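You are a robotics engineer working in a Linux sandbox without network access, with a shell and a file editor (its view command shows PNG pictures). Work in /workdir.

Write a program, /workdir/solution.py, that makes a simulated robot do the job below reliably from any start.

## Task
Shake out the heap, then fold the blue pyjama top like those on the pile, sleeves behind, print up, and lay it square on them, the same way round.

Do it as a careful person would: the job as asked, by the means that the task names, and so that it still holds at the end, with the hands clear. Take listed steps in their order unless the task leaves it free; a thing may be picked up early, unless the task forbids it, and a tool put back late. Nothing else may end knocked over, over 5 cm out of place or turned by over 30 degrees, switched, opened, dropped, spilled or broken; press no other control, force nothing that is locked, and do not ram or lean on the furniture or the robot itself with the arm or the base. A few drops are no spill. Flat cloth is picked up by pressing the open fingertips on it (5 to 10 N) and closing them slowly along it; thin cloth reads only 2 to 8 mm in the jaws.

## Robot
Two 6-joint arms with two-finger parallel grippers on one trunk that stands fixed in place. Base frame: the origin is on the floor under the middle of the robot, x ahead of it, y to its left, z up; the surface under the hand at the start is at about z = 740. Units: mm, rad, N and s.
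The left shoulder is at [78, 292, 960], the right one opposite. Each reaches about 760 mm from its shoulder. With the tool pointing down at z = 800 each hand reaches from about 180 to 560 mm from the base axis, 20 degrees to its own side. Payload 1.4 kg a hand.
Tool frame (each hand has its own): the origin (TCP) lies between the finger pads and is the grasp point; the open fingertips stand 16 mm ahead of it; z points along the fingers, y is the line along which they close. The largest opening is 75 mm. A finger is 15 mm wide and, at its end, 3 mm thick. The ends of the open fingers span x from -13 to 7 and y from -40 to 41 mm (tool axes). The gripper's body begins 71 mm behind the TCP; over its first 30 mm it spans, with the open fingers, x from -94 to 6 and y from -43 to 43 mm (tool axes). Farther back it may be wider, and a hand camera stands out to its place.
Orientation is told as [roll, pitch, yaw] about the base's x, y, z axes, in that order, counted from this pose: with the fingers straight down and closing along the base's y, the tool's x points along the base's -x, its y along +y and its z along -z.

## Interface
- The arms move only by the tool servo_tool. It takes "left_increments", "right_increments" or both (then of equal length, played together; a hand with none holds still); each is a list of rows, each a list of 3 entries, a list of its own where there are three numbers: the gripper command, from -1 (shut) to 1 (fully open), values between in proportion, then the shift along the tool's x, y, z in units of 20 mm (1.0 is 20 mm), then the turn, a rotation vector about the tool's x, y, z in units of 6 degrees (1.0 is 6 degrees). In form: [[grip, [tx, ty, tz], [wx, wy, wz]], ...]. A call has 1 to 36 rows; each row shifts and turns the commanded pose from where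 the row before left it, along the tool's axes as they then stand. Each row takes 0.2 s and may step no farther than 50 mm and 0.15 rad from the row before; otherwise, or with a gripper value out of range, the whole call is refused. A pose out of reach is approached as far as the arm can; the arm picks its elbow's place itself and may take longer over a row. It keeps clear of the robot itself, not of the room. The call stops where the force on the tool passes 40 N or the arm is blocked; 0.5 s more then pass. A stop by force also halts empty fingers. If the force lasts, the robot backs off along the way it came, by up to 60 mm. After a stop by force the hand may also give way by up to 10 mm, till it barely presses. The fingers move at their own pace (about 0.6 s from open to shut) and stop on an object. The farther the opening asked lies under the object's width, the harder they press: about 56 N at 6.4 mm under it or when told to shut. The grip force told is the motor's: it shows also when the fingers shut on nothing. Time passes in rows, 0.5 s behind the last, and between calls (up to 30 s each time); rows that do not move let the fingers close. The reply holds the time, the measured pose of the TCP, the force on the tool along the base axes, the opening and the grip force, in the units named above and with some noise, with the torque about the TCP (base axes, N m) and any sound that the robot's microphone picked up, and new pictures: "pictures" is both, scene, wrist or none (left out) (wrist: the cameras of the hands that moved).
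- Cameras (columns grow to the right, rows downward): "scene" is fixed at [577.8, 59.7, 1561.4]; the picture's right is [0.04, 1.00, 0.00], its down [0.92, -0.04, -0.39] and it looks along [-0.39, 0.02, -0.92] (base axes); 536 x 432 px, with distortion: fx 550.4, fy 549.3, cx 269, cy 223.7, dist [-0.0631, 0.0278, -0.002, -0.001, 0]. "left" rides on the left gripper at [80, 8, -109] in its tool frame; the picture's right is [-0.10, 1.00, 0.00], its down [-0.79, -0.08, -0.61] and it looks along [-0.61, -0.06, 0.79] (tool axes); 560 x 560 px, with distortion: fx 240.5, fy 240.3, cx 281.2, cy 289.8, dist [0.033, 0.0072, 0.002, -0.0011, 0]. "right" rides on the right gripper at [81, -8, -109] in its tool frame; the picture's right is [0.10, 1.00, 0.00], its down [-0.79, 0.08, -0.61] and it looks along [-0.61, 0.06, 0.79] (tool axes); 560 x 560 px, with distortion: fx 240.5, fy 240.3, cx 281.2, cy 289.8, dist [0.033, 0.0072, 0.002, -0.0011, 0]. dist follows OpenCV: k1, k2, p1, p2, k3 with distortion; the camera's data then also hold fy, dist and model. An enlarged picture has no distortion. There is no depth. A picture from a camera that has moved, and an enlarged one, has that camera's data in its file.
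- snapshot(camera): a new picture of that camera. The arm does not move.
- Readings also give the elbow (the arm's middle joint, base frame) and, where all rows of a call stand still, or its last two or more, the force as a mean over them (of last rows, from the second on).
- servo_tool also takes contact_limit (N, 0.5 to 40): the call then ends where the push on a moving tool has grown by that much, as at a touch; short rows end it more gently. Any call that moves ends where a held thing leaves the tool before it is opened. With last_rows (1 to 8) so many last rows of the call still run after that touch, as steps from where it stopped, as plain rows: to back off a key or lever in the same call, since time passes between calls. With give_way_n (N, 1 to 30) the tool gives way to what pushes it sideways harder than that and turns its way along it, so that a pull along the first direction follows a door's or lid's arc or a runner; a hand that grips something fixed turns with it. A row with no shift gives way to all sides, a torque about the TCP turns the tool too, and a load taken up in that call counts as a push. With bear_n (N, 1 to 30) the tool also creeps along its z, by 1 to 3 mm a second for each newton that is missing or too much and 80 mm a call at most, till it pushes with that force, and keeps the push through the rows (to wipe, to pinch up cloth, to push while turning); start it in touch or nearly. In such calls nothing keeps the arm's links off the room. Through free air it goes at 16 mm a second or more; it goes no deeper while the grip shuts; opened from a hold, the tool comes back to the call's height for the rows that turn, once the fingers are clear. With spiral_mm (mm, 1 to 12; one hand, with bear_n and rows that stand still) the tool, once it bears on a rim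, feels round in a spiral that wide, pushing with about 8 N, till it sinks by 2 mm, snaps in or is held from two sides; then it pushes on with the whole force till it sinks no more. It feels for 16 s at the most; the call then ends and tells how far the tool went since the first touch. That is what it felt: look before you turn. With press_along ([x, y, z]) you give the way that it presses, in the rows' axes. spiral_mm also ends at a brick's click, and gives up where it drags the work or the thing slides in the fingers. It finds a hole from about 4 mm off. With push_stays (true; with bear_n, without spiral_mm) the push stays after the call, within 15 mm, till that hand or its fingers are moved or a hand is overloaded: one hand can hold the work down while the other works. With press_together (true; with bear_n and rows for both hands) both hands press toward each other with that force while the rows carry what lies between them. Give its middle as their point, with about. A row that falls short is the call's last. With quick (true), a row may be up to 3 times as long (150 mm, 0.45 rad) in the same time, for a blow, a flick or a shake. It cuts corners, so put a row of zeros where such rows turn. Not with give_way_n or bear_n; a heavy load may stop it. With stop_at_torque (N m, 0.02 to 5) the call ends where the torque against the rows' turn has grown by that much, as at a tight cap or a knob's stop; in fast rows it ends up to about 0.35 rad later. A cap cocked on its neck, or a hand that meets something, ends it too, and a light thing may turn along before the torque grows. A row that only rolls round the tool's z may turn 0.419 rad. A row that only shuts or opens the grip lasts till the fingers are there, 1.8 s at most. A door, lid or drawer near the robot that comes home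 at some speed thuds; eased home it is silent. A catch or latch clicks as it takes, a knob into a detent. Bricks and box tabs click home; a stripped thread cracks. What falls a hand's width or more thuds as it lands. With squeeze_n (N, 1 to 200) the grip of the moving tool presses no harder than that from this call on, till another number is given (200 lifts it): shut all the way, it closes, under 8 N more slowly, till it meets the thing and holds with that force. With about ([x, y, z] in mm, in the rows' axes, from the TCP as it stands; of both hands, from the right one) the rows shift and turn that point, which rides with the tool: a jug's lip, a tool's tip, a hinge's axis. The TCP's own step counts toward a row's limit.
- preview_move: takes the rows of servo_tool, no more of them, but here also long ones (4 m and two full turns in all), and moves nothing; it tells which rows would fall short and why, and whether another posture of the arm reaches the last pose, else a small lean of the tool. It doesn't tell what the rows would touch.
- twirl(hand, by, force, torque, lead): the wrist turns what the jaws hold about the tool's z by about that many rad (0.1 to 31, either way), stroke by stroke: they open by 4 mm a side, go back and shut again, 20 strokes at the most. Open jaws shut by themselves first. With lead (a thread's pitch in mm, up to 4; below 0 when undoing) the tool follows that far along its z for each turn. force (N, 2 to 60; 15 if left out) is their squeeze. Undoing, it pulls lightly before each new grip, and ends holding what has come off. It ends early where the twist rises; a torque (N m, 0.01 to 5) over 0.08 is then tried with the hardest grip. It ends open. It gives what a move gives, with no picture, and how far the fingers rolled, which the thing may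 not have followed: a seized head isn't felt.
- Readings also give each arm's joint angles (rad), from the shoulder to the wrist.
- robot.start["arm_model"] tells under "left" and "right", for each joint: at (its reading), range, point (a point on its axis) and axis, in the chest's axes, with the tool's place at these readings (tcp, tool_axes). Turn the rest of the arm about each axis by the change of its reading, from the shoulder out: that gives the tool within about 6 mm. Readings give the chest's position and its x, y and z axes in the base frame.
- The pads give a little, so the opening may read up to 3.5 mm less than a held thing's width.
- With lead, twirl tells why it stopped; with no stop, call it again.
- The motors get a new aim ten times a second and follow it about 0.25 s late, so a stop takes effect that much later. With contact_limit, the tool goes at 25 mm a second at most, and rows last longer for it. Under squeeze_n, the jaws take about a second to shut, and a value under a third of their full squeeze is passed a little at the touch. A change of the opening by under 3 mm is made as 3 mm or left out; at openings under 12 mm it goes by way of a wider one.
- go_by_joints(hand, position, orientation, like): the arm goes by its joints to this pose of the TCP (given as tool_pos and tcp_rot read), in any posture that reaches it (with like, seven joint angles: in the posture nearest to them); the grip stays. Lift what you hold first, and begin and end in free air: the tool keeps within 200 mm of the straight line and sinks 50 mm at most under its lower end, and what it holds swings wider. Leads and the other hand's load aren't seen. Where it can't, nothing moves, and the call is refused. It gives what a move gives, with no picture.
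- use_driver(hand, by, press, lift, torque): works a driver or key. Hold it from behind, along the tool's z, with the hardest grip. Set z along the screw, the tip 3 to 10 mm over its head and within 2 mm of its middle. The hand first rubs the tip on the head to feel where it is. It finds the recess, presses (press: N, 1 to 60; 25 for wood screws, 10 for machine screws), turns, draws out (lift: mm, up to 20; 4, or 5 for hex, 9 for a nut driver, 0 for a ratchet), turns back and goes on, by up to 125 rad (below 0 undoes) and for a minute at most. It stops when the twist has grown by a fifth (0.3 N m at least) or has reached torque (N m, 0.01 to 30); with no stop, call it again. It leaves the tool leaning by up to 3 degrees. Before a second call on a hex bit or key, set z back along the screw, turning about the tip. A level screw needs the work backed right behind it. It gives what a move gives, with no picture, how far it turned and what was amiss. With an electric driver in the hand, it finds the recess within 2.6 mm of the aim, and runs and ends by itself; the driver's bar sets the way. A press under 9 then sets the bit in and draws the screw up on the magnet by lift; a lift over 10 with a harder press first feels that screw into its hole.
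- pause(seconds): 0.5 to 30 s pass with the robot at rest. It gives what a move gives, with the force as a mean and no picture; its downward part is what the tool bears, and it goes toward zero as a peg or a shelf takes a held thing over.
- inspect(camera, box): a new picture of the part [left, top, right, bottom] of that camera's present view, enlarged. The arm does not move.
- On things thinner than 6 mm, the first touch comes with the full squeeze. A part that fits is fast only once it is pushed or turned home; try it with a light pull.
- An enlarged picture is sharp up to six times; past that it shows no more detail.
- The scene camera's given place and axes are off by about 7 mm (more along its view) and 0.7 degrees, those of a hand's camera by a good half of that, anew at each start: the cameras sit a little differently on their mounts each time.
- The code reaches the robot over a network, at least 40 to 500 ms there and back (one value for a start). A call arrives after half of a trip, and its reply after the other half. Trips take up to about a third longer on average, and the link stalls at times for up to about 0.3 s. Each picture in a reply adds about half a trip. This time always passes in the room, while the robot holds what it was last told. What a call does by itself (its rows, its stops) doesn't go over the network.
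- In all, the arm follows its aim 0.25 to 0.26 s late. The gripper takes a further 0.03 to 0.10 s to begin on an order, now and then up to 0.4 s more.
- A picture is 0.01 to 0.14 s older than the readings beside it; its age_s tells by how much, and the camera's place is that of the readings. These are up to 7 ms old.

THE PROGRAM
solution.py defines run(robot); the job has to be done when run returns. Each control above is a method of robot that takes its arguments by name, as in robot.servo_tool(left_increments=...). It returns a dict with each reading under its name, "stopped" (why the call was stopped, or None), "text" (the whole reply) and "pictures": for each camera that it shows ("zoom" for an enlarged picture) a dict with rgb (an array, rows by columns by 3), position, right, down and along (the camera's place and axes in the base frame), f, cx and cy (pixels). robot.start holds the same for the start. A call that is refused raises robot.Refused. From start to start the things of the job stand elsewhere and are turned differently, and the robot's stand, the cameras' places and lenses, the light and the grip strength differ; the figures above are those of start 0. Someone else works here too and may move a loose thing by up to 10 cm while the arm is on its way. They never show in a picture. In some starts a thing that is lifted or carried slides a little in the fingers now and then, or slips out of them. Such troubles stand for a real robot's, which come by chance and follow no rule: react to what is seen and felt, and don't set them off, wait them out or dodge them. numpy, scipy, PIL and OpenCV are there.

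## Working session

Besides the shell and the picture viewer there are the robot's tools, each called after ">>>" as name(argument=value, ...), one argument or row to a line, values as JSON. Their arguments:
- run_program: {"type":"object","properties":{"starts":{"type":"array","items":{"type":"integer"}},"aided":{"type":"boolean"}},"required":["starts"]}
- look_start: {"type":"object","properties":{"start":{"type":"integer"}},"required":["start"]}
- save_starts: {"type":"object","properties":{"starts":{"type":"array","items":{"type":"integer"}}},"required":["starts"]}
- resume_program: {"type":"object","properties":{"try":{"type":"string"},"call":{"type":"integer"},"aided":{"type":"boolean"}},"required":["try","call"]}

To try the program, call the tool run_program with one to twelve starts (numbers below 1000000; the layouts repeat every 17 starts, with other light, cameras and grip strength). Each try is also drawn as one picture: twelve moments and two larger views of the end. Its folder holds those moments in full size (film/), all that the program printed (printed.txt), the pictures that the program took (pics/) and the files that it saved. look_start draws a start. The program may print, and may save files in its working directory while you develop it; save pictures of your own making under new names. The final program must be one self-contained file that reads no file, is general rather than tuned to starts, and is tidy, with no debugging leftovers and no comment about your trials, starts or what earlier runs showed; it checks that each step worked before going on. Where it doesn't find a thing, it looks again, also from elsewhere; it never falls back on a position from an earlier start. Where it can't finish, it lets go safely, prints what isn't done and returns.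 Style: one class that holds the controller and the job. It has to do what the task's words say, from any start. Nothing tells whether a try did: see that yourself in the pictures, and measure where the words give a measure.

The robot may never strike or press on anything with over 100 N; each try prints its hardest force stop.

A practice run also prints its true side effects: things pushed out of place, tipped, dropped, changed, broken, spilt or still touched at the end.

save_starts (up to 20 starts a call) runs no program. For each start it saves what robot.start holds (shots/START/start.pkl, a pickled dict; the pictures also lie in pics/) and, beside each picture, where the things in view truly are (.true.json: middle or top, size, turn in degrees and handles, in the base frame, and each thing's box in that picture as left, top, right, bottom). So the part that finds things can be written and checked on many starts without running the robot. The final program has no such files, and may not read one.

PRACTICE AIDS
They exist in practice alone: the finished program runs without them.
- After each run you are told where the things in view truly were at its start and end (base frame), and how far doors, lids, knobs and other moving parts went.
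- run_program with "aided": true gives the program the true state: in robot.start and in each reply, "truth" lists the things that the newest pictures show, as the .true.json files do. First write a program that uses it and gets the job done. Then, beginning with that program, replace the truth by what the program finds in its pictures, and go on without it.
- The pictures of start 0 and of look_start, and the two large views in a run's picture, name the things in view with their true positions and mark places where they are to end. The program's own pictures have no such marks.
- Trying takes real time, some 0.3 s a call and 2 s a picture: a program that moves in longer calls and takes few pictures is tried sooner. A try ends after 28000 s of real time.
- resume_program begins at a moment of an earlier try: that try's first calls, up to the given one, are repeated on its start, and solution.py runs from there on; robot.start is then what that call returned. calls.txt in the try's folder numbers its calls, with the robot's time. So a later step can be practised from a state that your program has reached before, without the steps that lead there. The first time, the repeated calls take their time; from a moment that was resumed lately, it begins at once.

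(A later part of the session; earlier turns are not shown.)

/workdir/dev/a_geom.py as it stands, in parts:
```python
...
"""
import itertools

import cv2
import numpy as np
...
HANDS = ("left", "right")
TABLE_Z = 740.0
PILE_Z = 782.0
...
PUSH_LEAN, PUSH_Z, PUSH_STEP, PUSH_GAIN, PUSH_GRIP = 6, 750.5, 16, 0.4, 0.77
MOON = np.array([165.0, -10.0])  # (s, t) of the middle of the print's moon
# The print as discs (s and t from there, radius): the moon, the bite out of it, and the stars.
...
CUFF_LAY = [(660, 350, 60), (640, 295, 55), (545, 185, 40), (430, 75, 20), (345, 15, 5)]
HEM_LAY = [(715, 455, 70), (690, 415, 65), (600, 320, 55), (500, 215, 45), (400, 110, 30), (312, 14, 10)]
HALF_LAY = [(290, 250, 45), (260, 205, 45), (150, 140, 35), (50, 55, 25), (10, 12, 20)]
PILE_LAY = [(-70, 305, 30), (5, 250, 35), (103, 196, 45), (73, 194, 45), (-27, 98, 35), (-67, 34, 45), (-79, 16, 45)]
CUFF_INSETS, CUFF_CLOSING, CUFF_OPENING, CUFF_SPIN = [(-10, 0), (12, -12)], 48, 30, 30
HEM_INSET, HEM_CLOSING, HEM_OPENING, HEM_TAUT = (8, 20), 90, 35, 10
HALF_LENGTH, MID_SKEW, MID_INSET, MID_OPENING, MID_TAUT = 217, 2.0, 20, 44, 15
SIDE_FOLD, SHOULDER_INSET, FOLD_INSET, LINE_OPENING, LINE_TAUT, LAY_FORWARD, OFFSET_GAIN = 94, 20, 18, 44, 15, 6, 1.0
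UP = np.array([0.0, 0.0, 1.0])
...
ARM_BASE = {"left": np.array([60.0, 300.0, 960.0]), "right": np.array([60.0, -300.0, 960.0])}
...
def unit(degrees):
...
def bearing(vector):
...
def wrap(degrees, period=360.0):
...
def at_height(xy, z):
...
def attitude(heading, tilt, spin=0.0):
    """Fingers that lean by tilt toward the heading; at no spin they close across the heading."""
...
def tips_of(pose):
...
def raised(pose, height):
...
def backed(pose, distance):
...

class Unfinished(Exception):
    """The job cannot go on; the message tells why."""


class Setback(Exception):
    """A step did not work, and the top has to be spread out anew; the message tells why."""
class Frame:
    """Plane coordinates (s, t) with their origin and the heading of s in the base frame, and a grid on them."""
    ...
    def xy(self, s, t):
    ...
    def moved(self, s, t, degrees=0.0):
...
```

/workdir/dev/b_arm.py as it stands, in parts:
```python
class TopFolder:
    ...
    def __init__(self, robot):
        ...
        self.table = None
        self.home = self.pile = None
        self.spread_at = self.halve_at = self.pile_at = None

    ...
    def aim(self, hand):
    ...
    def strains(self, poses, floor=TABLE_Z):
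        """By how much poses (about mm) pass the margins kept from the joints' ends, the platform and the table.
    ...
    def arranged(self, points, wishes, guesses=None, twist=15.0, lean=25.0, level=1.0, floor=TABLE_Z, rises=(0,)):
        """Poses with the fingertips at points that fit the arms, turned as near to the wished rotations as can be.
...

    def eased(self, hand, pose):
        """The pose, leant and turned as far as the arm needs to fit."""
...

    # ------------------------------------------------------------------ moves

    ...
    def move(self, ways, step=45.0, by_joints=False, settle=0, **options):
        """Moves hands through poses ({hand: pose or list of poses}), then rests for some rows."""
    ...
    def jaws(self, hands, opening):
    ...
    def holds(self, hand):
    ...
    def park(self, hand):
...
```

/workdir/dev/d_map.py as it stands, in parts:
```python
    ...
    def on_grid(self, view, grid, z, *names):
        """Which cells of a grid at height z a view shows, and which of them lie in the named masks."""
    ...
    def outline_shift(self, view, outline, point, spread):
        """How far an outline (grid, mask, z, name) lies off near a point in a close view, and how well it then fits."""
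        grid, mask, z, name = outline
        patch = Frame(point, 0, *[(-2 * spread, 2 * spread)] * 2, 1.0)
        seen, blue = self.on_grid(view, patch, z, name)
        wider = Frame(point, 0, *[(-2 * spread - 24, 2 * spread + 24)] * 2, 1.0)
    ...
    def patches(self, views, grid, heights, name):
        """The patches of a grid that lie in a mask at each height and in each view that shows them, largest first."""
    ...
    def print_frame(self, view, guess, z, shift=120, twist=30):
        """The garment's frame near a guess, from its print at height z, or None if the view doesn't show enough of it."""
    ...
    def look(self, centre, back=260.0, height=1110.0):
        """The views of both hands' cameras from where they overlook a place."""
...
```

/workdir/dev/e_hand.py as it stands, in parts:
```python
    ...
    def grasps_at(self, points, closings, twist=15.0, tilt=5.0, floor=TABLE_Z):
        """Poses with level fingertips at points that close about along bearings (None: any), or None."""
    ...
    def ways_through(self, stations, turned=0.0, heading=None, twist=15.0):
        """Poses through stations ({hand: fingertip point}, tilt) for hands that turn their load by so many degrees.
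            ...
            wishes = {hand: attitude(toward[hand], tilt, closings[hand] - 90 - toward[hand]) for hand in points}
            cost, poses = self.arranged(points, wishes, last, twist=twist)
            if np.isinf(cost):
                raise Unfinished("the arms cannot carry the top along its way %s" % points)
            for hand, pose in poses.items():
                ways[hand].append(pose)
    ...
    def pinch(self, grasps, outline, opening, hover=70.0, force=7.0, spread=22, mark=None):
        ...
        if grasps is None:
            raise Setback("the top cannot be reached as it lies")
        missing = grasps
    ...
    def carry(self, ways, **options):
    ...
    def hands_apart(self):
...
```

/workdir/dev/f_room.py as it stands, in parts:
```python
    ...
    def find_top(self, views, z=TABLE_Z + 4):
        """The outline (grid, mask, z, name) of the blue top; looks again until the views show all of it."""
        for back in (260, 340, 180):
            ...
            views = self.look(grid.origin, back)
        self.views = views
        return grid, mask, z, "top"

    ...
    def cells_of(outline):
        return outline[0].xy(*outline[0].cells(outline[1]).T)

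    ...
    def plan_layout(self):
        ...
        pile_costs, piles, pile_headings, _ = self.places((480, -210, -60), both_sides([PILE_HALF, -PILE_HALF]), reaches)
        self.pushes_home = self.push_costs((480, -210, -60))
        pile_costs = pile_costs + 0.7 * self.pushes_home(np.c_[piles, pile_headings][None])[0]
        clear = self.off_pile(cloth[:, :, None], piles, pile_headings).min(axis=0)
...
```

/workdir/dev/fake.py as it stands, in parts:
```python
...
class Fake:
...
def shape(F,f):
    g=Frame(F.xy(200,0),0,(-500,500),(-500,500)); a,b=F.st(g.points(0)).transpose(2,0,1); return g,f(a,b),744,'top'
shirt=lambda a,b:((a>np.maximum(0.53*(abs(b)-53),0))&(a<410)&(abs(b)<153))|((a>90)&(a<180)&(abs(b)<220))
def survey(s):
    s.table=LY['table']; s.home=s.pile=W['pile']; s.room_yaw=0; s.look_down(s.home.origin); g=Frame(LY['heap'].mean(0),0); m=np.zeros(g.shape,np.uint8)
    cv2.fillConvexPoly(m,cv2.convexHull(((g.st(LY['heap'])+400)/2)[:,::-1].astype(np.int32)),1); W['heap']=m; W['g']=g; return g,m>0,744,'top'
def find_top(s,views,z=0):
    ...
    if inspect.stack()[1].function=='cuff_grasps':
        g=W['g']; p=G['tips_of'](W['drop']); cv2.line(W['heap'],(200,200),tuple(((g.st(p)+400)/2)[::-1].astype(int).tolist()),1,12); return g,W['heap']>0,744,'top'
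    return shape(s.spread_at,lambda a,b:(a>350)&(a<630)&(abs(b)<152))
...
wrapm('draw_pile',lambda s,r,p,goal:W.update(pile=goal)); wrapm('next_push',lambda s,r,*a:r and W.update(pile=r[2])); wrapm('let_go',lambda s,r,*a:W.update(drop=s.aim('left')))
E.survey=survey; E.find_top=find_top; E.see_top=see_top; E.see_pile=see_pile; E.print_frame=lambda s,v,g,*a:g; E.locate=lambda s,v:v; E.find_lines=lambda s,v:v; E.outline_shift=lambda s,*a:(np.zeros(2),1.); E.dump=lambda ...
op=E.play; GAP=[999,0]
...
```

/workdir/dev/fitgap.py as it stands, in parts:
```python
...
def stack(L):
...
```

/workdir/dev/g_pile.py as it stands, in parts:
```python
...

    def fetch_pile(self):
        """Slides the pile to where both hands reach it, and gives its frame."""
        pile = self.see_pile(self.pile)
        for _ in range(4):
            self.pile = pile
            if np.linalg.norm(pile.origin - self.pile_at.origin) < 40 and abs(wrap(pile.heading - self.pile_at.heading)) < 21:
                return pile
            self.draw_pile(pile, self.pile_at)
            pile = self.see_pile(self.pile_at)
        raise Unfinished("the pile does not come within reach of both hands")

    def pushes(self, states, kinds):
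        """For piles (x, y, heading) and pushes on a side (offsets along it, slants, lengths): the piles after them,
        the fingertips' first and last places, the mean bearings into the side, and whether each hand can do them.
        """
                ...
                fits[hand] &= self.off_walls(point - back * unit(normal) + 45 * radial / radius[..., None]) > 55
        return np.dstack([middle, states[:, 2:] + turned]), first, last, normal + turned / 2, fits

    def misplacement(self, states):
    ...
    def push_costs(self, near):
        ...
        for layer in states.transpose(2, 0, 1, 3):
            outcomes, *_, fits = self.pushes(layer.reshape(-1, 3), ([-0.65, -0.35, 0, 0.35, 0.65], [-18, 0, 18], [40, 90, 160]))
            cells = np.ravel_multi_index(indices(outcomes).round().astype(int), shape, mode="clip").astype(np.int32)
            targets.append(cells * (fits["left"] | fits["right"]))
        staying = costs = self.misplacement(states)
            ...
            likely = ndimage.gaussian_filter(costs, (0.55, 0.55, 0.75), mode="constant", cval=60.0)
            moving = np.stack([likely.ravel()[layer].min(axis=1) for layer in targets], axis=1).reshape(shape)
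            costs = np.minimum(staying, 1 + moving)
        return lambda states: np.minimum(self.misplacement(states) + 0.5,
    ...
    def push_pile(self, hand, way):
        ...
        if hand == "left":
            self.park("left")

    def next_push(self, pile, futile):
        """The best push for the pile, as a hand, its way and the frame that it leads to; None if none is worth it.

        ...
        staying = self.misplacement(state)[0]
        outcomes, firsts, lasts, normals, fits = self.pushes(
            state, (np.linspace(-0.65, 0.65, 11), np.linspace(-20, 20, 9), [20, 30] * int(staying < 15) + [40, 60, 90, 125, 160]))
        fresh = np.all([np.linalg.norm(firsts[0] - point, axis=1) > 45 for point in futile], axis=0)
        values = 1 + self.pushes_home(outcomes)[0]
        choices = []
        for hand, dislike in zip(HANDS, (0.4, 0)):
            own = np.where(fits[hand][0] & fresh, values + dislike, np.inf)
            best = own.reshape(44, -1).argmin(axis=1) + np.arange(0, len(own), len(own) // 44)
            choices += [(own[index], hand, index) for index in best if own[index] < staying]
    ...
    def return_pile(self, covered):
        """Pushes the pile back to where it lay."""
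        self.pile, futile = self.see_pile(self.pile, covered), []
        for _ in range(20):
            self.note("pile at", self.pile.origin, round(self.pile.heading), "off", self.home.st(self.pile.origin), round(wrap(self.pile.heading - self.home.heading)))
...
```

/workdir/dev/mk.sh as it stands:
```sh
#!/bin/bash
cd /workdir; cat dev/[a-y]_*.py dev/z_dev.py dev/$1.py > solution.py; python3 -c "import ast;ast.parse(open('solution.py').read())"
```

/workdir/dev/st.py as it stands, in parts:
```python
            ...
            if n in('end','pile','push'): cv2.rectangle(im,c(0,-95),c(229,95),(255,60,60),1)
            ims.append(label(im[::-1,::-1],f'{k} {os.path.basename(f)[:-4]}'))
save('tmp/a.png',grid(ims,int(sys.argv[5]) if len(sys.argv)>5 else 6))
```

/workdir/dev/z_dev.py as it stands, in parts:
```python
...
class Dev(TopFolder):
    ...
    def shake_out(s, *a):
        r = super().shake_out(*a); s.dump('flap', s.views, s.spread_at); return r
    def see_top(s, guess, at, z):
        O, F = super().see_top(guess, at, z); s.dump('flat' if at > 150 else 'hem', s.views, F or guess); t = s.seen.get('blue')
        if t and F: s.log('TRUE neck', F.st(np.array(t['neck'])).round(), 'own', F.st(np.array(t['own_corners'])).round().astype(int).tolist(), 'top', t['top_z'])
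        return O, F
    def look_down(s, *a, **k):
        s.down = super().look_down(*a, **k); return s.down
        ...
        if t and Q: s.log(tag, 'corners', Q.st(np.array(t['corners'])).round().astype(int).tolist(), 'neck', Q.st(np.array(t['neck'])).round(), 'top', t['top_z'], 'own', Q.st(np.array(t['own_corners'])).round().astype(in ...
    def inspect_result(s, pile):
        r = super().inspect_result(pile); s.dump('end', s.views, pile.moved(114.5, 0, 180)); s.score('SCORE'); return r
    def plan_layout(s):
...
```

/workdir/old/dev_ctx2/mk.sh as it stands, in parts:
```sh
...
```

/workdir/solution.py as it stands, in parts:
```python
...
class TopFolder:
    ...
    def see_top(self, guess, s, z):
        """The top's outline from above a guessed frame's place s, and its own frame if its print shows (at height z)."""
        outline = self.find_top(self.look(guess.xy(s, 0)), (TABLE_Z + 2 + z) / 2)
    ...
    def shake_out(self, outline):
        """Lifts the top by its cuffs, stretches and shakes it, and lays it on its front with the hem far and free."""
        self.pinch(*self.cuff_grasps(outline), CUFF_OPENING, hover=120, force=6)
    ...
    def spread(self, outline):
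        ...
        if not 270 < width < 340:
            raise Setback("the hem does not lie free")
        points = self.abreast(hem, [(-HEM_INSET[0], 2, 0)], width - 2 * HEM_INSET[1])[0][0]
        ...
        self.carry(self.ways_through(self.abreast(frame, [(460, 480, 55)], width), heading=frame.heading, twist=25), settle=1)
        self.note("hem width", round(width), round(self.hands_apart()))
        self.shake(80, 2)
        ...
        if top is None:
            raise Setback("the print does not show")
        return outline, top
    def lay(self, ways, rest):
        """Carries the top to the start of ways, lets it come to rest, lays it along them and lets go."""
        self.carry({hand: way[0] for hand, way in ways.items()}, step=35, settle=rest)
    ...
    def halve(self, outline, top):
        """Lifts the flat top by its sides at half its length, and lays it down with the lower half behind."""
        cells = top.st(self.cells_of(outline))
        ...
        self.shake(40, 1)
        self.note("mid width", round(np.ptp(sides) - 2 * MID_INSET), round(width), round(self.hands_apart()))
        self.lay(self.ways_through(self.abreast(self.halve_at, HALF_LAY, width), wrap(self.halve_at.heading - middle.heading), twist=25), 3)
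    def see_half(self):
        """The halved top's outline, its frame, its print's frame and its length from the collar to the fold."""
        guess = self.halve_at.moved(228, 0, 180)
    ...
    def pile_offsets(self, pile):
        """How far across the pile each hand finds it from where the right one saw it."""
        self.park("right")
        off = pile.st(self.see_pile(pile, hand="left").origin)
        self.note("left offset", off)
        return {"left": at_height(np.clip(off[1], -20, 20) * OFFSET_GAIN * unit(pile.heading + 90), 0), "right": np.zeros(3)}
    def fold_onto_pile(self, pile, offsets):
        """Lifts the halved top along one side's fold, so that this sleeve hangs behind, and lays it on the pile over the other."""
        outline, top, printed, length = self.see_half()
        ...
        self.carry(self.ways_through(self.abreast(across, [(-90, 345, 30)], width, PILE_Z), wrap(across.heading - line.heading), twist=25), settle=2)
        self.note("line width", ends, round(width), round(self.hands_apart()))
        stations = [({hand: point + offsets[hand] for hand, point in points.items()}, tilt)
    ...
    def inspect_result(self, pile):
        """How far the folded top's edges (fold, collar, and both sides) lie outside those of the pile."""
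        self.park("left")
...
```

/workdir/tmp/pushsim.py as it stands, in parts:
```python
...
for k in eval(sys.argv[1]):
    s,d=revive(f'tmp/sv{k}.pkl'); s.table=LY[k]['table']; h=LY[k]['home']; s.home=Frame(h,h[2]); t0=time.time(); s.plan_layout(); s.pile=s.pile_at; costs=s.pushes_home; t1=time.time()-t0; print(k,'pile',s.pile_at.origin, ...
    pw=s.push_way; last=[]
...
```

```bash
cd /workdir && export OMP_NUM_THREADS=1
python3 - <<'E'
p='dev/g_pile.py'; s=open(p).read()
s=s.replace('''        return np.dstack([middle, states[:, 2:] + turned]), first, last, normal + turned / 2, fits
''','''        efforts = {hand: np.where(fits[hand], PUSH_EFFORT[hand], np.float32("inf")) for hand in HANDS}
        return np.dstack([middle, states[:, 2:] + turned]), first, last, normal + turned / 2, efforts
''').replace("and whether each hand can do them.","and what they cost each hand.")
s=s.replace("outcomes, *_, fits = self.pushes","outcomes, *_, efforts = self.pushes").replace('''targets.append(cells * (fits["left"] | fits["right"]))''','''targets.append((cells, np.minimum(*efforts.values())))''')
s=s.replace('''np.stack([likely.ravel()[layer].min(axis=1) for layer in targets], axis=1).reshape(shape)
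            costs = np.minimum(staying, 1 + moving)''','''np.stack([(effort + likely.ravel()[cells]).min(axis=1) for cells, effort in targets], axis=1)
            costs = np.minimum(staying, moving.reshape(shape))''')
s=s.replace("outcomes, firsts, lasts, normals, fits = self.pushes(","outcomes, firsts, lasts, normals, efforts = self.pushes(")
s=s.replace('''        values = 1 + self.pushes_home(outcomes)[0]
        choices = []
        for hand, dislike in zip(HANDS, (0.4, 0)):
            own = np.where(fits[hand][0] & fresh, values + dislike, np.inf)
''','''        values, choices = np.where(fresh, self.pushes_home(outcomes)[0], np.inf), []
        for hand in HANDS:
            own = values + efforts[hand][0]
''')
a=s.index("    def fetch_pile"); b=s.index("    def pushes(")
s=s[:a]+'''    def fetch_pile(self):
        """Slides the pile to where both hands reach it."""
        self.park("left")
        self.home = self.pile = self.see_pile(self.pile)
        for _ in range(5):
            if np.linalg.norm(self.pile.origin - self.pile_at.origin) < 40 and abs(wrap(self.pile.heading - self.pile_at.heading)) < 21:
                return
            self.draw_pile(self.pile, self.pile_at)
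            self.pile = self.see_pile(self.pile_at)
        raise Unfinished("the pile does not come within reach of both hands")

'''+s[b:]
s=s.replace('''        self.pile, futile = self.see_pile(self.pile, covered), []
''','''        self.park("left")
        self.pushes_home = self.push_costs([*self.pile.origin, self.pile.heading])
        self.pile, futile = self.see_pile(self.pile, covered), []
''')
open(p,'w').write(s)

p='dev/a_geom.py'; s=open(p).read()
s=s.replace("MOON = np.array","PUSH_EFFORT = {\"left\": 2.5, \"right\": 1.0}\nMOON = np.array")
s=s.replace("PILE_LAY = [(-70, 305, 30), (5, 250, 35), (103, 196, 45), (73, 194, 45), (-27, 98, 35), (-67, 34, 45), (-79, 16, 45)]",
"PILE_LAY = [(-58, 305, 30), (17, 250, 35), (115, 196, 45), (88, 192, 45), (42, 130, 40), (0, 80, 40), (-42, 36, 45), (-70, 14, 45)]\nLINE_SHAKE = 0")
s=s.replace("HEM_INSET, HEM_CLOSING, HEM_OPENING, HEM_TAUT = (8, 20), 90, 35, 10","HEM_INSET, HEM_CLOSING, HEM_OPENING, HEM_TAUT = (12, 20), 0, 32, 10")
s=s.replace("= 217, 2.0, 20, 44, 15","= 221, -1.0, 20, 44, 15").replace("= 94, 20, 18, 44, 15, 6, 1.0","= 86, 20, 18, 44, 15, 9, 0.65")
s=s.replace("import itertools\n","import itertools\nfrom collections import namedtuple\n").replace('''class Unfinished(Exception):''','''Outline = namedtuple("Outline", "grid mask z views")  # the cells at height z that the top covers in some views


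class Unfinished(Exception):''')
open(p,'w').write(s)

p='dev/d_map.py'; s=open(p).read()
s=s.replace("How far an outline (grid, mask, z, name) lies off","How far an outline lies off").replace("grid, mask, z, name = outline","grid, mask, z, _ = outline").replace("seen, blue = self.on_grid(view, patch, z, name)",'seen, blue = self.on_grid(view, patch, z, "top")')
open(p,'w').write(s)
p='dev/f_room.py'; s=open(p).read()
s=s.replace("The outline (grid, mask, z, name) of the blue top","The outline of the blue top").replace('''        self.views = views
        return grid, mask, z, "top"''','''        return Outline(grid, mask, z, views)''').replace("outline[0].xy(*outline[0].cells(outline[1]).T)","outline.grid.xy(*outline.grid.cells(outline.mask).T)")
s=s.replace('''        self.pushes_home = self.push_costs((480, -210, -60))
        pile_costs = pile_costs + 0.7 * self.pushes_home(np.c_[piles, pile_headings][None])[0]''','''        pile_costs = pile_costs + 0.7 * self.push_costs((480, -210, -60))(np.c_[piles, pile_headings][None])[0]''')
open(p,'w').write(s)
p='dev/b_arm.py'; s=open(p).read()
s=s.replace("self.home = self.pile = None","self.home = self.pile = self.pushes_home = None")
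open(p,'w').write(s)
s=open('tmp/pushsim.py').read().replace("costs=s.pushes_home;","costs=s.pushes_home=s.push_costs([*s.pile.origin,s.pile.heading]);"); open('tmp/pushsim.py','w').write(s)
E
cat > dev/h_job.py <<'E'

    # ------------------------------------------------------------------- job

    def see_top(self, guess, s, z):
        """The top's outline from above a guessed frame's place s, and its own frame if its print shows (at height z)."""
        outline = self.find_top(self.look(guess.xy(s, 0)), (TABLE_Z + 2 + z) / 2)
        frames = [frame for frame in (self.print_frame(view, guess, z) for view in outline.views) if frame]
        if not frames:
            return outline, None
        heading = bearing(sum(unit(frame.heading) for frame in frames))
        return outline, Frame(np.mean([frame.xy(*MOON) for frame in frames], axis=0), heading).moved(*-MOON)

    def cuffs(self, outline):
        """The sleeves' ends, the left hand's first: beside the print if that shows, else the outline's farthest points."""
        cells = self.cells_of(outline)
        hull = cv2.convexHull(cells.astype(np.float32))[:, 0].astype(float)
        guess = Frame(cells.mean(axis=0), self.spread_at.heading + 160).moved(*-MOON)
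        top = np.ptp(hull, axis=0).max() > 300 and self.print_frame(outline.views[-1], guess, outline.z, 130, 80)
        if top:
            s, t = top.st(hull).T
            return hull[[np.argmax(side * t - 0.5 * np.abs(s - 105)) for side in (-1, 1)]]
        apart = np.linalg.norm(hull[:, None] - hull, axis=2)
        ends = hull[list(np.unravel_index(apart.argmax(), apart.shape))]
        return ends[np.argsort(ends @ unit(-55))]

    def cuff_grasps(self, outline):
        """Grasps at the cuffs; a cuff that its hand cannot reach is first drawn closer by the other."""
        for _ in range(4):
            ends = self.cuffs(outline)
            axis = bearing(ends[0] - ends[1])
            points = {hand: at_height(Frame(end, axis).xy(*inset), TABLE_Z + 3) for hand, end, inset in zip(HANDS, ends, CUFF_INSETS)}
            reaches = {hand: np.linalg.norm((points[hand] - ARM_BASE[hand])[:2]) for hand in HANDS}
            near, far = sorted(HANDS, key=reaches.get)
            grasps = reaches[far] < CUFF_REACH and self.grasps_at(points, {hand: axis + CUFF_CLOSING for hand in HANDS}, 20)
            if grasps:
                return grasps, outline
            self.park(far)
            self.pinch(self.grasps_at({near: points[far]}, {near: axis + CUFF_CLOSING}, 30), outline, 30, hover=120)
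            toward = bearing(self.spread_at.xy(450, 130 if far == "left" else -130) - points[far][:2])
            goal = points[far][:2] + np.clip(reaches[far] - 580, 60, 190) * unit(toward)
            self.carry(self.ways_through([({near: points[far] + UP * 25}, 15), ({near: at_height(goal, TABLE_Z + 14)}, 15)], twist=40), step=25)
            self.let_go([near], rise=110)
            outline = self.find_top(self.look(ends.mean(axis=0)))
        raise Setback("the top cannot be reached as it lies")

    def shake_out(self, outline):
        """Lifts the top by its cuffs, stretches and shakes it, and lays it on its front with the hem far and free."""
        self.pinch(*self.cuff_grasps(outline), CUFF_OPENING, hover=120, force=6)
        frame, spins = self.spread_at, (0, CUFF_SPIN)
        self.carry({hand: raised(self.aim(hand), 120) for hand in HANDS})
        self.carry(self.pair(frame, [(450, 260, 30)], 350, 15, spins), by_joints=True)
        for width in (420, 460, 500):
            self.carry(self.pair(frame, [(440, 350, 35)], width, 15, spins), settle=1)
            if width - self.hands_apart() > 22:
                break
        width = min(width, self.hands_apart() + 10)
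        self.shake(80, 2)
        self.carry(self.pair(frame, CUFF_LAY[:1], width, 15, spins), step=35, settle=2)
        self.carry(self.pair(frame, CUFF_LAY[1:], width, 15, spins), step=38)
        self.let_go(opening=30)
        return self.find_top(self.look(frame.xy(450, 0)))

    def spread(self, outline):
        """Lifts the top by the corners of its hem and lays it flat on its back."""
        frame = self.spread_at
        cells = frame.st(self.cells_of(outline))
        cells = cells[cells[:, 0] > cells[:, 0].max() - 110]
        corners = np.array([cells[np.argmax(cells @ (1, 0.8 * side))] for side in (1, -1)])
        hem = Frame(frame.xy(*corners.mean(axis=0)), frame.heading + bearing(corners[0] - corners[1]) - 90)
        width = np.linalg.norm(corners[0] - corners[1])
        self.note("hem", corners.round().tolist(), round(width))
        if not 270 < width < 340:
            raise Setback("the hem does not lie free")
        points = self.abreast(hem, [(-HEM_INSET[0], 2, 0)], width - 2 * HEM_INSET[1])[0][0]
        self.pinch(self.grasps_at(points, {hand: hem.heading + HEM_CLOSING for hand in HANDS}, 25), outline, HEM_OPENING, force=6)
        width = self.hands_apart() + HEM_TAUT
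        self.carry(self.ways_through(self.abreast(frame, [(560, 150, 30), (460, 400, 45)], width - 20), heading=frame.heading, twist=25))
        self.carry(self.ways_through(self.abreast(frame, [(460, 480, 55)], width), heading=frame.heading, twist=25), settle=1)
        self.note("hem width", round(width), round(self.hands_apart()))
        self.shake(80, 2)
        self.lay(self.ways_through(self.abreast(frame, HEM_LAY, width), heading=frame.heading, twist=25), 4)

    def lay(self, ways, rest):
        """Carries the top to the start of ways, lets it come to rest, lays it along them and lets go."""
        self.carry({hand: way[0] for hand, way in ways.items()}, step=35, settle=rest)
        self.carry({hand: way[1:] for hand, way in ways.items()}, step=30, settle=1)
        self.let_go()

    def halve(self, leeway):
        """Lifts the flat top by its sides at half its length, and lays it down with the lower half behind."""
        outline, top = self.see_top(self.spread_at.moved(HEM_LAY[-1][0] + 405, 0, 180), 200, TABLE_Z + 6)
        if top is None:
            raise Setback("the print does not show")
        cells = top.st(self.cells_of(outline))
        sides = np.array([np.percentile(np.r_[0, cells[np.abs(cells[:, 0] - s) < 6, 1]], (0, 100)) for s in (250, 280, 310)]).mean(axis=0)
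        self.note("FLAT", round(top.heading), "s", cells[:, 0].min().round(), cells[:, 0].max().round(), "sides", sides)
        if max(np.abs(sides - (-153, 153)).max(), cells[:, 0].min() - 10, 395 - cells[:, 0].max()) > 22 * leeway:
            raise Setback("the top does not lie flat")
        middle = top.moved(HALF_LENGTH, sides.mean(), 180 + MID_SKEW)
        points = self.abreast(middle, [(0, 2, 0)], np.ptp(sides) - 2 * MID_INSET)[0][0]
        self.pinch(self.grasps_at(points, {hand: middle.heading for hand in HANDS}, 25), outline, MID_OPENING,
                   mark=(top, TABLE_Z + 6, top.heading))
        width = self.hands_apart() + MID_TAUT
        self.carry(self.ways_through(self.abreast(middle, [(0, 100, 15), (0, 200, 25), (0, 290, 30)], width), twist=25), step=40)
        self.shake(40, 1)
        self.note("mid width", round(np.ptp(sides) - 2 * MID_INSET), round(width), round(self.hands_apart()))
        self.lay(self.ways_through(self.abreast(self.halve_at, HALF_LAY, width), wrap(self.halve_at.heading - middle.heading), twist=25), 3)

    def see_half(self, leeway):
        """The halved top's outline, its frame, its print's frame and its length from the collar to the fold."""
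        outline, printed = self.see_top(self.halve_at.moved(228, 0, 180), 120, TABLE_Z + 14)
        if printed is None:
            raise Setback("the print does not show")
        cells, across = printed.st(self.cells_of(outline)), np.arange(-90, 91, 10)
        slope, length = np.polyfit(across, [cells[np.abs(cells[:, 1] - t) < 5, 0].max(initial=0) for t in across], 1)
        skew = np.degrees(np.arctan(slope))
        top = printed.moved(*MOON, -skew / 2).moved(*-MOON)
        cells = top.st(self.cells_of(outline))
        body = cells[np.abs(cells[:, 1]) < SIDE_FOLD, 0]
        self.note("HALF L", round(length), "skew", round(skew, 1), "packet", cells.min(axis=0).round(), cells.max(axis=0).round(), "body", body.min().round())
        if max(abs(length - 217) / 16, abs(skew) / 8, abs(body.min()) / 22) > leeway:
            raise Setback("the fold across the top is not straight")
        return outline, top, printed, length

    def pile_offsets(self):
        """How far across the pile each hand finds it from where the right one saw it."""
        self.park("right")
        off = self.pile.st(self.see_pile(self.pile, hand="left").origin)
        self.note("left offset", off)
        return {"left": at_height(np.clip(off[1], -20, 20) * OFFSET_GAIN * unit(self.pile.heading + 90), 0), "right": np.zeros(3)}

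    def fold_onto_pile(self, leeway):
        """Lifts the halved top along one side's fold, so that this sleeve hangs behind, and lays it on the pile over the other."""
        offsets = self.pile_offsets()
        outline, top, printed, length = self.see_half(1.5 * leeway)
        cells = top.st(self.cells_of(outline))
        # The pinch at the shoulder has to catch the hem below it too.
        ends = {"right": np.clip(2 * length - 416, 26, 50) + SHOULDER_INSET,
                "left": cells[np.abs(cells[:, 1] - SIDE_FOLD) < 6, 0].max() - FOLD_INSET}
        points = {hand: at_height(top.xy(ends[hand], SIDE_FOLD), TABLE_Z + 3) for hand in HANDS}
        self.pinch(self.grasps_at(points, {hand: top.heading + 90 for hand in HANDS}), outline, LINE_OPENING, spread=30,
                   mark=(printed, TABLE_Z + 14, top.heading + 90))
        middle, width = (ends["left"] + ends["right"]) / 2, self.hands_apart() + LINE_TAUT
        line = top.moved(middle, SIDE_FOLD, -90)
        self.carry(self.ways_through(self.abreast(line, [(5, 60, 10), (30, 200, 20), (40, 340, 30)], width), twist=25), step=40)
        if LINE_SHAKE:
            self.shake(LINE_SHAKE, 2)
        across = self.pile.moved(length / 2 - middle + LAY_FORWARD, 0, 90)
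        self.carry(self.ways_through(self.abreast(across, [(-80, 345, 30)], width, PILE_Z), wrap(across.heading - line.heading), twist=25), settle=2)
        self.note("line width", ends, round(width), round(self.hands_apart()))
        stations = [({hand: point + offsets[hand] for hand, point in points.items()}, tilt)
                    for points, tilt in self.abreast(across, PILE_LAY, width, PILE_Z)]
        self.carry(self.ways_through(stations, heading=across.heading, twist=25), step=25, settle=1)
        self.jaws(HANDS, 25)
        self.move({hand: backed(self.aim(hand), 30) for hand in HANDS}, step=20)
        self.move(self.ways_through([({hand: tips_of(self.aim(hand)) + at_height(30 * unit(across.heading + side * 90), 70)
                                       for hand, side in zip(HANDS, (1, -1))}, 10)], twist=40), step=30)

    def inspect_result(self):
        """How far the folded top's edges (fold, collar, and both sides) lie outside those of the pile."""
        self.park("left")
        view, grid = self.look_down(self.pile.origin), self.pile.grid((-220, 220), (-220, 220))
        cells = grid.cells((self.patches([view], grid, (PILE_Z + 6, PILE_Z + 20), "top") + [np.ones(grid.shape, bool)])[0])
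        self.note("RESULT", cells.min(axis=0), cells.max(axis=0), "area", len(cells) * 4)

    def put_down(self):
        """Lays whatever the hands still hold on the table, lets go and lifts both hands clear."""
        place = self.spread_at.moved(330, 0) if self.pile is self.home else self.halve_at
        stations = self.abreast(place, [(180, 260, 30), (30, 30, 10)], np.clip(self.hands_apart(), 200, 280))
        holding = [hand for hand in HANDS if self.holds(hand)]
        for hand in HANDS:
            if hand not in holding:
                self.jaws([hand], 40.0)
                self.move({hand: raised(self.aim(hand), max(TABLE_Z + 120 - self.aim(hand)[0][2], 1))})
                self.park(hand)
        if holding:
            self.move(self.ways_through([({hand: points[hand] for hand in holding}, tilt) for points, tilt in stations], twist=90), step=30)
            self.let_go(holding, 40.0, 110)

    def work(self):
        outline = self.survey()
        self.plan_layout()
        for leeway in (1.0, 1.2, 1.5, 2.0):
            try:
                self.spread(self.shake_out(outline))
                self.halve(leeway)
                self.see_half(leeway)
                self.fetch_pile()
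                self.fold_onto_pile(leeway)
                break
            except Setback as setback:
                self.note("SETBACK", setback)
                self.put_down()
                if self.pile is not self.home:
                    self.return_pile(False)
                outline = self.find_top(self.look(self.spread_at.xy(480, 0)))
        else:
            raise Unfinished("the top is not folded")
        self.inspect_result()
        self.return_pile(True)
        self.park("right")
E
python3 - <<'E'
p='dev/a_geom.py'; s=open(p).read()
s=s.replace("CUFF_INSETS, CUFF_CLOSING, CUFF_OPENING, CUFF_SPIN = [(-10, 0), (12, -12)], 48, 30, 30","CUFF_INSETS, CUFF_CLOSING, CUFF_OPENING, CUFF_SPIN, CUFF_REACH = [(-10, 0), (12, -12)], 48, 30, 30, 645")
open(p,'w').write(s)
p='dev/z_dev.py'; s=open(p).read()
s=s.replace("s.dump('flap', s.views, s.spread_at)","s.dump('flap', r.views, s.spread_at)").replace("else 'hem', s.views, F or guess)","else 'hem', O.views, F or guess)")
s=s.replace('''    def inspect_result(s, pile):
        r = super().inspect_result(pile); s.dump('end', s.views, pile.moved''','''    def inspect_result(s):
        r = super().inspect_result(); s.dump('end', [s.down], s.pile.moved''')
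s=s.replace("    def look_down(s,","    def cuffs(s, O):\n        r = super().cuffs(O); s.dump('cuffs', O.views, Frame(r.mean(0), 0).moved(-210, 0), ends=r); s.log('cuffs', r.round().tolist()); return r\n    def look_down(s,")
open(p,'w').write(s)
p='dev/fake.py'; s=open(p).read()
s=s.replace("return g,f(a,b),744,'top'","return G['Outline'](g,f(a,b),744,[None])").replace("return g,m>0,744,'top'","return G['Outline'](g,m>0,744,[None])").replace("return g,W['heap']>0,744,'top'","return G['Outline'](g,W['heap']>0,744,[None])").replace("lambda s,v,g,*a:g;","lambda s,v,g,*a:g if v else None;")
open(p,'w').write(s)
p='dev/st.py'; s=open(p).read()
s=s.replace("            ims.append(label(im[::-1","            for e,col in zip(d.get('ends',[]),((255,0,0),(0,255,0))): cv2.circle(im,c(*F.st(e)),4,col,1)\n            ims.append(label(im[::-1")
open(p,'w').write(s)
E
cat > dev/exp14.py <<'E'
FORCE, PUSH = None, True
class Exp(Dev):
    def halve(s, leeway):
        if FORCE == 'flat' and leeway == 1: return super().halve(0)
        super().halve(leeway)
    def see_half(s, leeway):
        return super().see_half(0 if FORCE == 'half' and leeway == 1 else leeway)
    def return_pile(s, covered):
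        if PUSH or not covered: super().return_pile(covered)
LONG = dict(HEM_LAY=[(755, 465, 80), (730, 425, 75), (625, 320, 60), (510, 205, 45), (400, 100, 30), (308, 14, 10)])
S2 = dict(PILE_LAY=[(-58, 305, 30), (17, 250, 35), (115, 196, 45), (88, 192, 45), (50, 125, 40), (8, 68, 40), (-35, 32, 45), (-70, 14, 45)])
I = lambda n: dict(HEM_INSET=(n, 20)); SH = dict(LINE_SHAKE=60)
VAR = {0: I(6), 2: dict(I(12), **S2), 3: dict(I(6), **LONG, **SH), 4: dict(I(12), **LONG, **S2), 5: dict(I(0), **SH), 6: dict(I(6), **S2, FORCE='flat', PUSH=False),
       7: dict(I(6), **LONG), 9: I(12), 11: dict(I(12), FORCE='half', PUSH=False), 12: dict(I(0), **S2, **LONG), 14: dict(I(6), **S2, **SH), 15: dict(I(12), **LONG, **SH)}
E
bash dev/mk.sh exp14; for k in 0 2 3 4 5 6; do timeout 500 python3 dev/fake.py $k 2>&1 | tail -3; done > tmp/p1.txt & for k in 7 9 11 12 14 15; do timeout 500 python3 dev/fake.py $k 2>&1 | tail -3; done > tmp/p2.txt; wait; cat tmp/p1.txt tmp/p2.txt
```

```text
0 t 182 gap [ 44. 112.] pushes 4 []
2 t 209 gap [ 43. 104.] pushes 5 []
3 t 187 gap [44.  3.] pushes 4 []
4 t 197 gap [ 42. 100.] pushes 5 []
5 t 208 gap [ 44. 117.] pushes 5 []
6 t 184 gap [ 43. 167.] pushes 0 []
7 t 130 gap [40. 52.] pushes 0 ['EXC Unfinished("a place is out of the left arm\'s reach") [(\'run\', 1404), (\'work\', 1339), (\'fold_onto_pile\', 1305), (\'move\', 388), (\'eased\', 328)]']
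9 t 203 gap [ 38. 125.] pushes 4 []
11 t 209 gap [ 44. 192.] pushes 0 []
12 t 202 gap [ 44. 128.] pushes 4 []
14 t 191 gap [ 44. 116.] pushes 4 []
15 t 207 gap [ 44. 117.] pushes 5 []
```

```bash
cd /workdir && export OMP_NUM_THREADS=1 && grep -E "LAYOUT|line width" -A0 tmp/dry_start7/log.txt; tail -5 tmp/dry_start7/log.txt | cut -c1-220; cat tmp/dbg.py; grep -h LAYOUT tmp/dry_start{0,2,3,4,5,6,9,11,12,14,15}/log.txt | sed 's/array//g'
```

```text
LAYOUT (array([  52., -578.]), -13) (array([500., -25.]), -1) (array([545., 156.]), -53) (array([ 465., -180.]), -57) [822, 697, -117, 593]
--
line width {'right': 55.645848717870024, 'left': 207.9893545002644} 179 179
t 123.6 real 10 [''] | l [ 335 -129 1142] e[0 0 0] F[-1  0  0] g3 | r [ 433 -295 1142] e[0 0 0] F[ 0 -1  0] g3
line width {'right': 55.645848717870024, 'left': 207.9893545002644} 179 179
t 129.7 real 10 [''] | l [ 340 -134  811] e[0 0 0] F[-1  0  0] g3 | r [ 442 -295  812] e[0 0 0] F[ 0 -1  0] g3
t 130.4 real 10 [''] | l [ 340 -134  811] e[0 0 0] F[-1  0  0] g25.0 | r [ 442 -295  812] e[0 0 0] F[ 0 -1  0] g25.0
EXC Unfinished("a place is out of the left arm's reach") [('run', 1404), ('work', 1339), ('fold_onto_pile', 1305), ('move', 388), ('eased', 328)]
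exec(open('/workdir/dev/off.py').read())
LY=pickle.load(open('tmp/layouts.pkl','rb'))
k=int(sys.argv[1])
s,d=revive(f'tmp/sv{k}.pkl'); s.table=LY[k]['table']
for normal in (0,-45,-90,-135,180,135,90,45):
    print('normal',normal)
    for x in range(660,-160,-40):
        row=''
        for y in range(-60,-900,-40):
            p=np.array([x,y],float); r=np.linalg.norm(p-ARM_BASE['right'][:2])
            if r>700 or off_platform(p)<-10 or s.on_table(p)<10: row+=' '; continue
            out=azimuth('right',p); slant=(FINGER_SLANTS@unit(normal-out)).max(); wish=attitude(normal,PUSH_LEAN+slant,out-normal)
            c,f=s.arranged({'right':at_height(p,748)},{'right':wish},twist=30,lean=8,rises=(0,90)); pose=f['right']
            edges = np.c_[np.tan(np.radians(FINGER_SLANTS)), np.ones(4)] @ pose[1].T
            centres = spheres("right", pose, joints_for("right", pose))[:, :2]
            why='s' if np.isinf(c) else 'e' if (edges[:, :2] @ unit(normal) / edges[:, 2]).max() > 0.03 else 'w' if (s.off_walls(centres) - SPHERE_RADIUS).min() < -12 else ''
            o=np.cos(np.radians(normal-out)); m=(r<min(595+140*o,650))&(r>220+30*o)&(off_platform(p-30*unit(normal))>12)&(min(s.off_walls(p-k*unit(normal)+45*unit(out)) for k in (0,120))>55)
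            row+=(why.upper() if m else '.') if why else '#' if m else '+'
        print('%5d'%x,row)
LAYOUT (([ 519., -519.]), -4) (([500., -10.]), 0) (([530., 126.]), -55) (([ 450., -270.]), -66) [906, 400, -236, 896]
LAYOUT (([  49., -592.]), -72) (([500., -25.]), -1) (([500.,  51.]), -61) (([ 435., -270.]), -82) [825, 594, -116, 712]
LAYOUT (([ 375., -511.]), -31) (([500., -10.]), 0) (([530., 126.]), -55) (([ 450., -240.]), -68) [869, 410, -243, 904]
LAYOUT (([ 423., -600.]), -26) (([500., -10.]), 0) (([530.,  96.]), -58) (([ 450., -240.]), -68) [928, 296, -238, 990]
LAYOUT (([ 341., -684.]), -10) (([500., -10.]), 0) (([530., 126.]), -55) (([ 450., -240.]), -68) [859, 357, -222, 952]
LAYOUT (([ 440., -460.]), 4) (([500., -10.]), 0) (([530., 126.]), -55) (([ 465., -210.]), -60) [972, 442, -273, 840]
LAYOUT (([ 746., -256.]), 49) (([545.,  95.]), -6) (([500., 261.]), -48) (([525., -60.]), -46) [919, 204, -220, 1082]
LAYOUT (([ 456., -610.]), 27) (([500., -10.]), 0) (([530., 126.]), -55) (([ 450., -255.]), -65) [865, 343, -248, 949]
LAYOUT (([ 498., -571.]), -16) (([500., -10.]), 0) (([530., 126.]), -55) (([ 450., -270.]), -66) [959, 397, -273, 901]
LAYOUT (([ 480., -676.]), -24) (([500., -10.]), 0) (([530., 126.]), -55) (([ 450., -240.]), -68) [870, 358, -224, 944]
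LAYOUT (([ 409., -653.]), -13) (([500., -10.]), 0) (([530., 126.]), -55) (([ 450., -240.]), -68) [816, 395, -248, 902]
```

```bash
cd /workdir && export OMP_NUM_THREADS=1 && python3 - <<'E'
p='dev/b_arm.py'; s=open(p).read()
a=s.index("    def eased("); b=s.index("    # ------------------------------------------------------------------ moves")
s=s[:a]+'''    def fitted(self, points, wishes, guesses=None, twist=15.0):
        """As arranged, but the hands turn farther from the wished rotations where nothing else fits."""
        for slack, start in ((1, guesses), (3, guesses), (3, {hand: attitude(azimuth(hand, points[hand]), 15) for hand in points})):
            cost, poses = self.arranged(points, wishes, start, twist * slack, 25 * slack)
            if np.isfinite(cost):
                return poses
        raise Unfinished("a place is out of the arms' reach")

    def eased(self, hand, pose):
        """The pose, leant and turned as far as the arm needs to fit."""
        if self.strains({hand: pose})[0].max() < 7:
            return pose
        return self.fitted({hand: tips_of(pose) - UP * 9 * abs(pose[1][2, 0])}, {hand: pose[1]})[hand]

'''+s[b:]
open(p,'w').write(s)
p='dev/e_hand.py'; s=open(p).read()
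s=s.replace('''            cost, poses = self.arranged(points, wishes, last, twist=twist)
            if np.isinf(cost):
                raise Unfinished("the arms cannot carry the top along its way %s" % points)
            for hand, pose in poses.items():''','''            for hand, pose in self.fitted(points, wishes, last, twist).items():''')
open(p,'w').write(s)
E
bash dev/mk.sh exp14; (python3 dev/fake.py 7 | tail -3 & python3 dev/fake.py 16 | tail -3; wait); tail -30 tmp/dry_start7/log.txt | grep -A6 "line width" | cut -c1-200
```

```text
16 t 224 gap [ 44. 117.] pushes 6 []
7 t 239 gap [40. 52.] pushes 6 []
```

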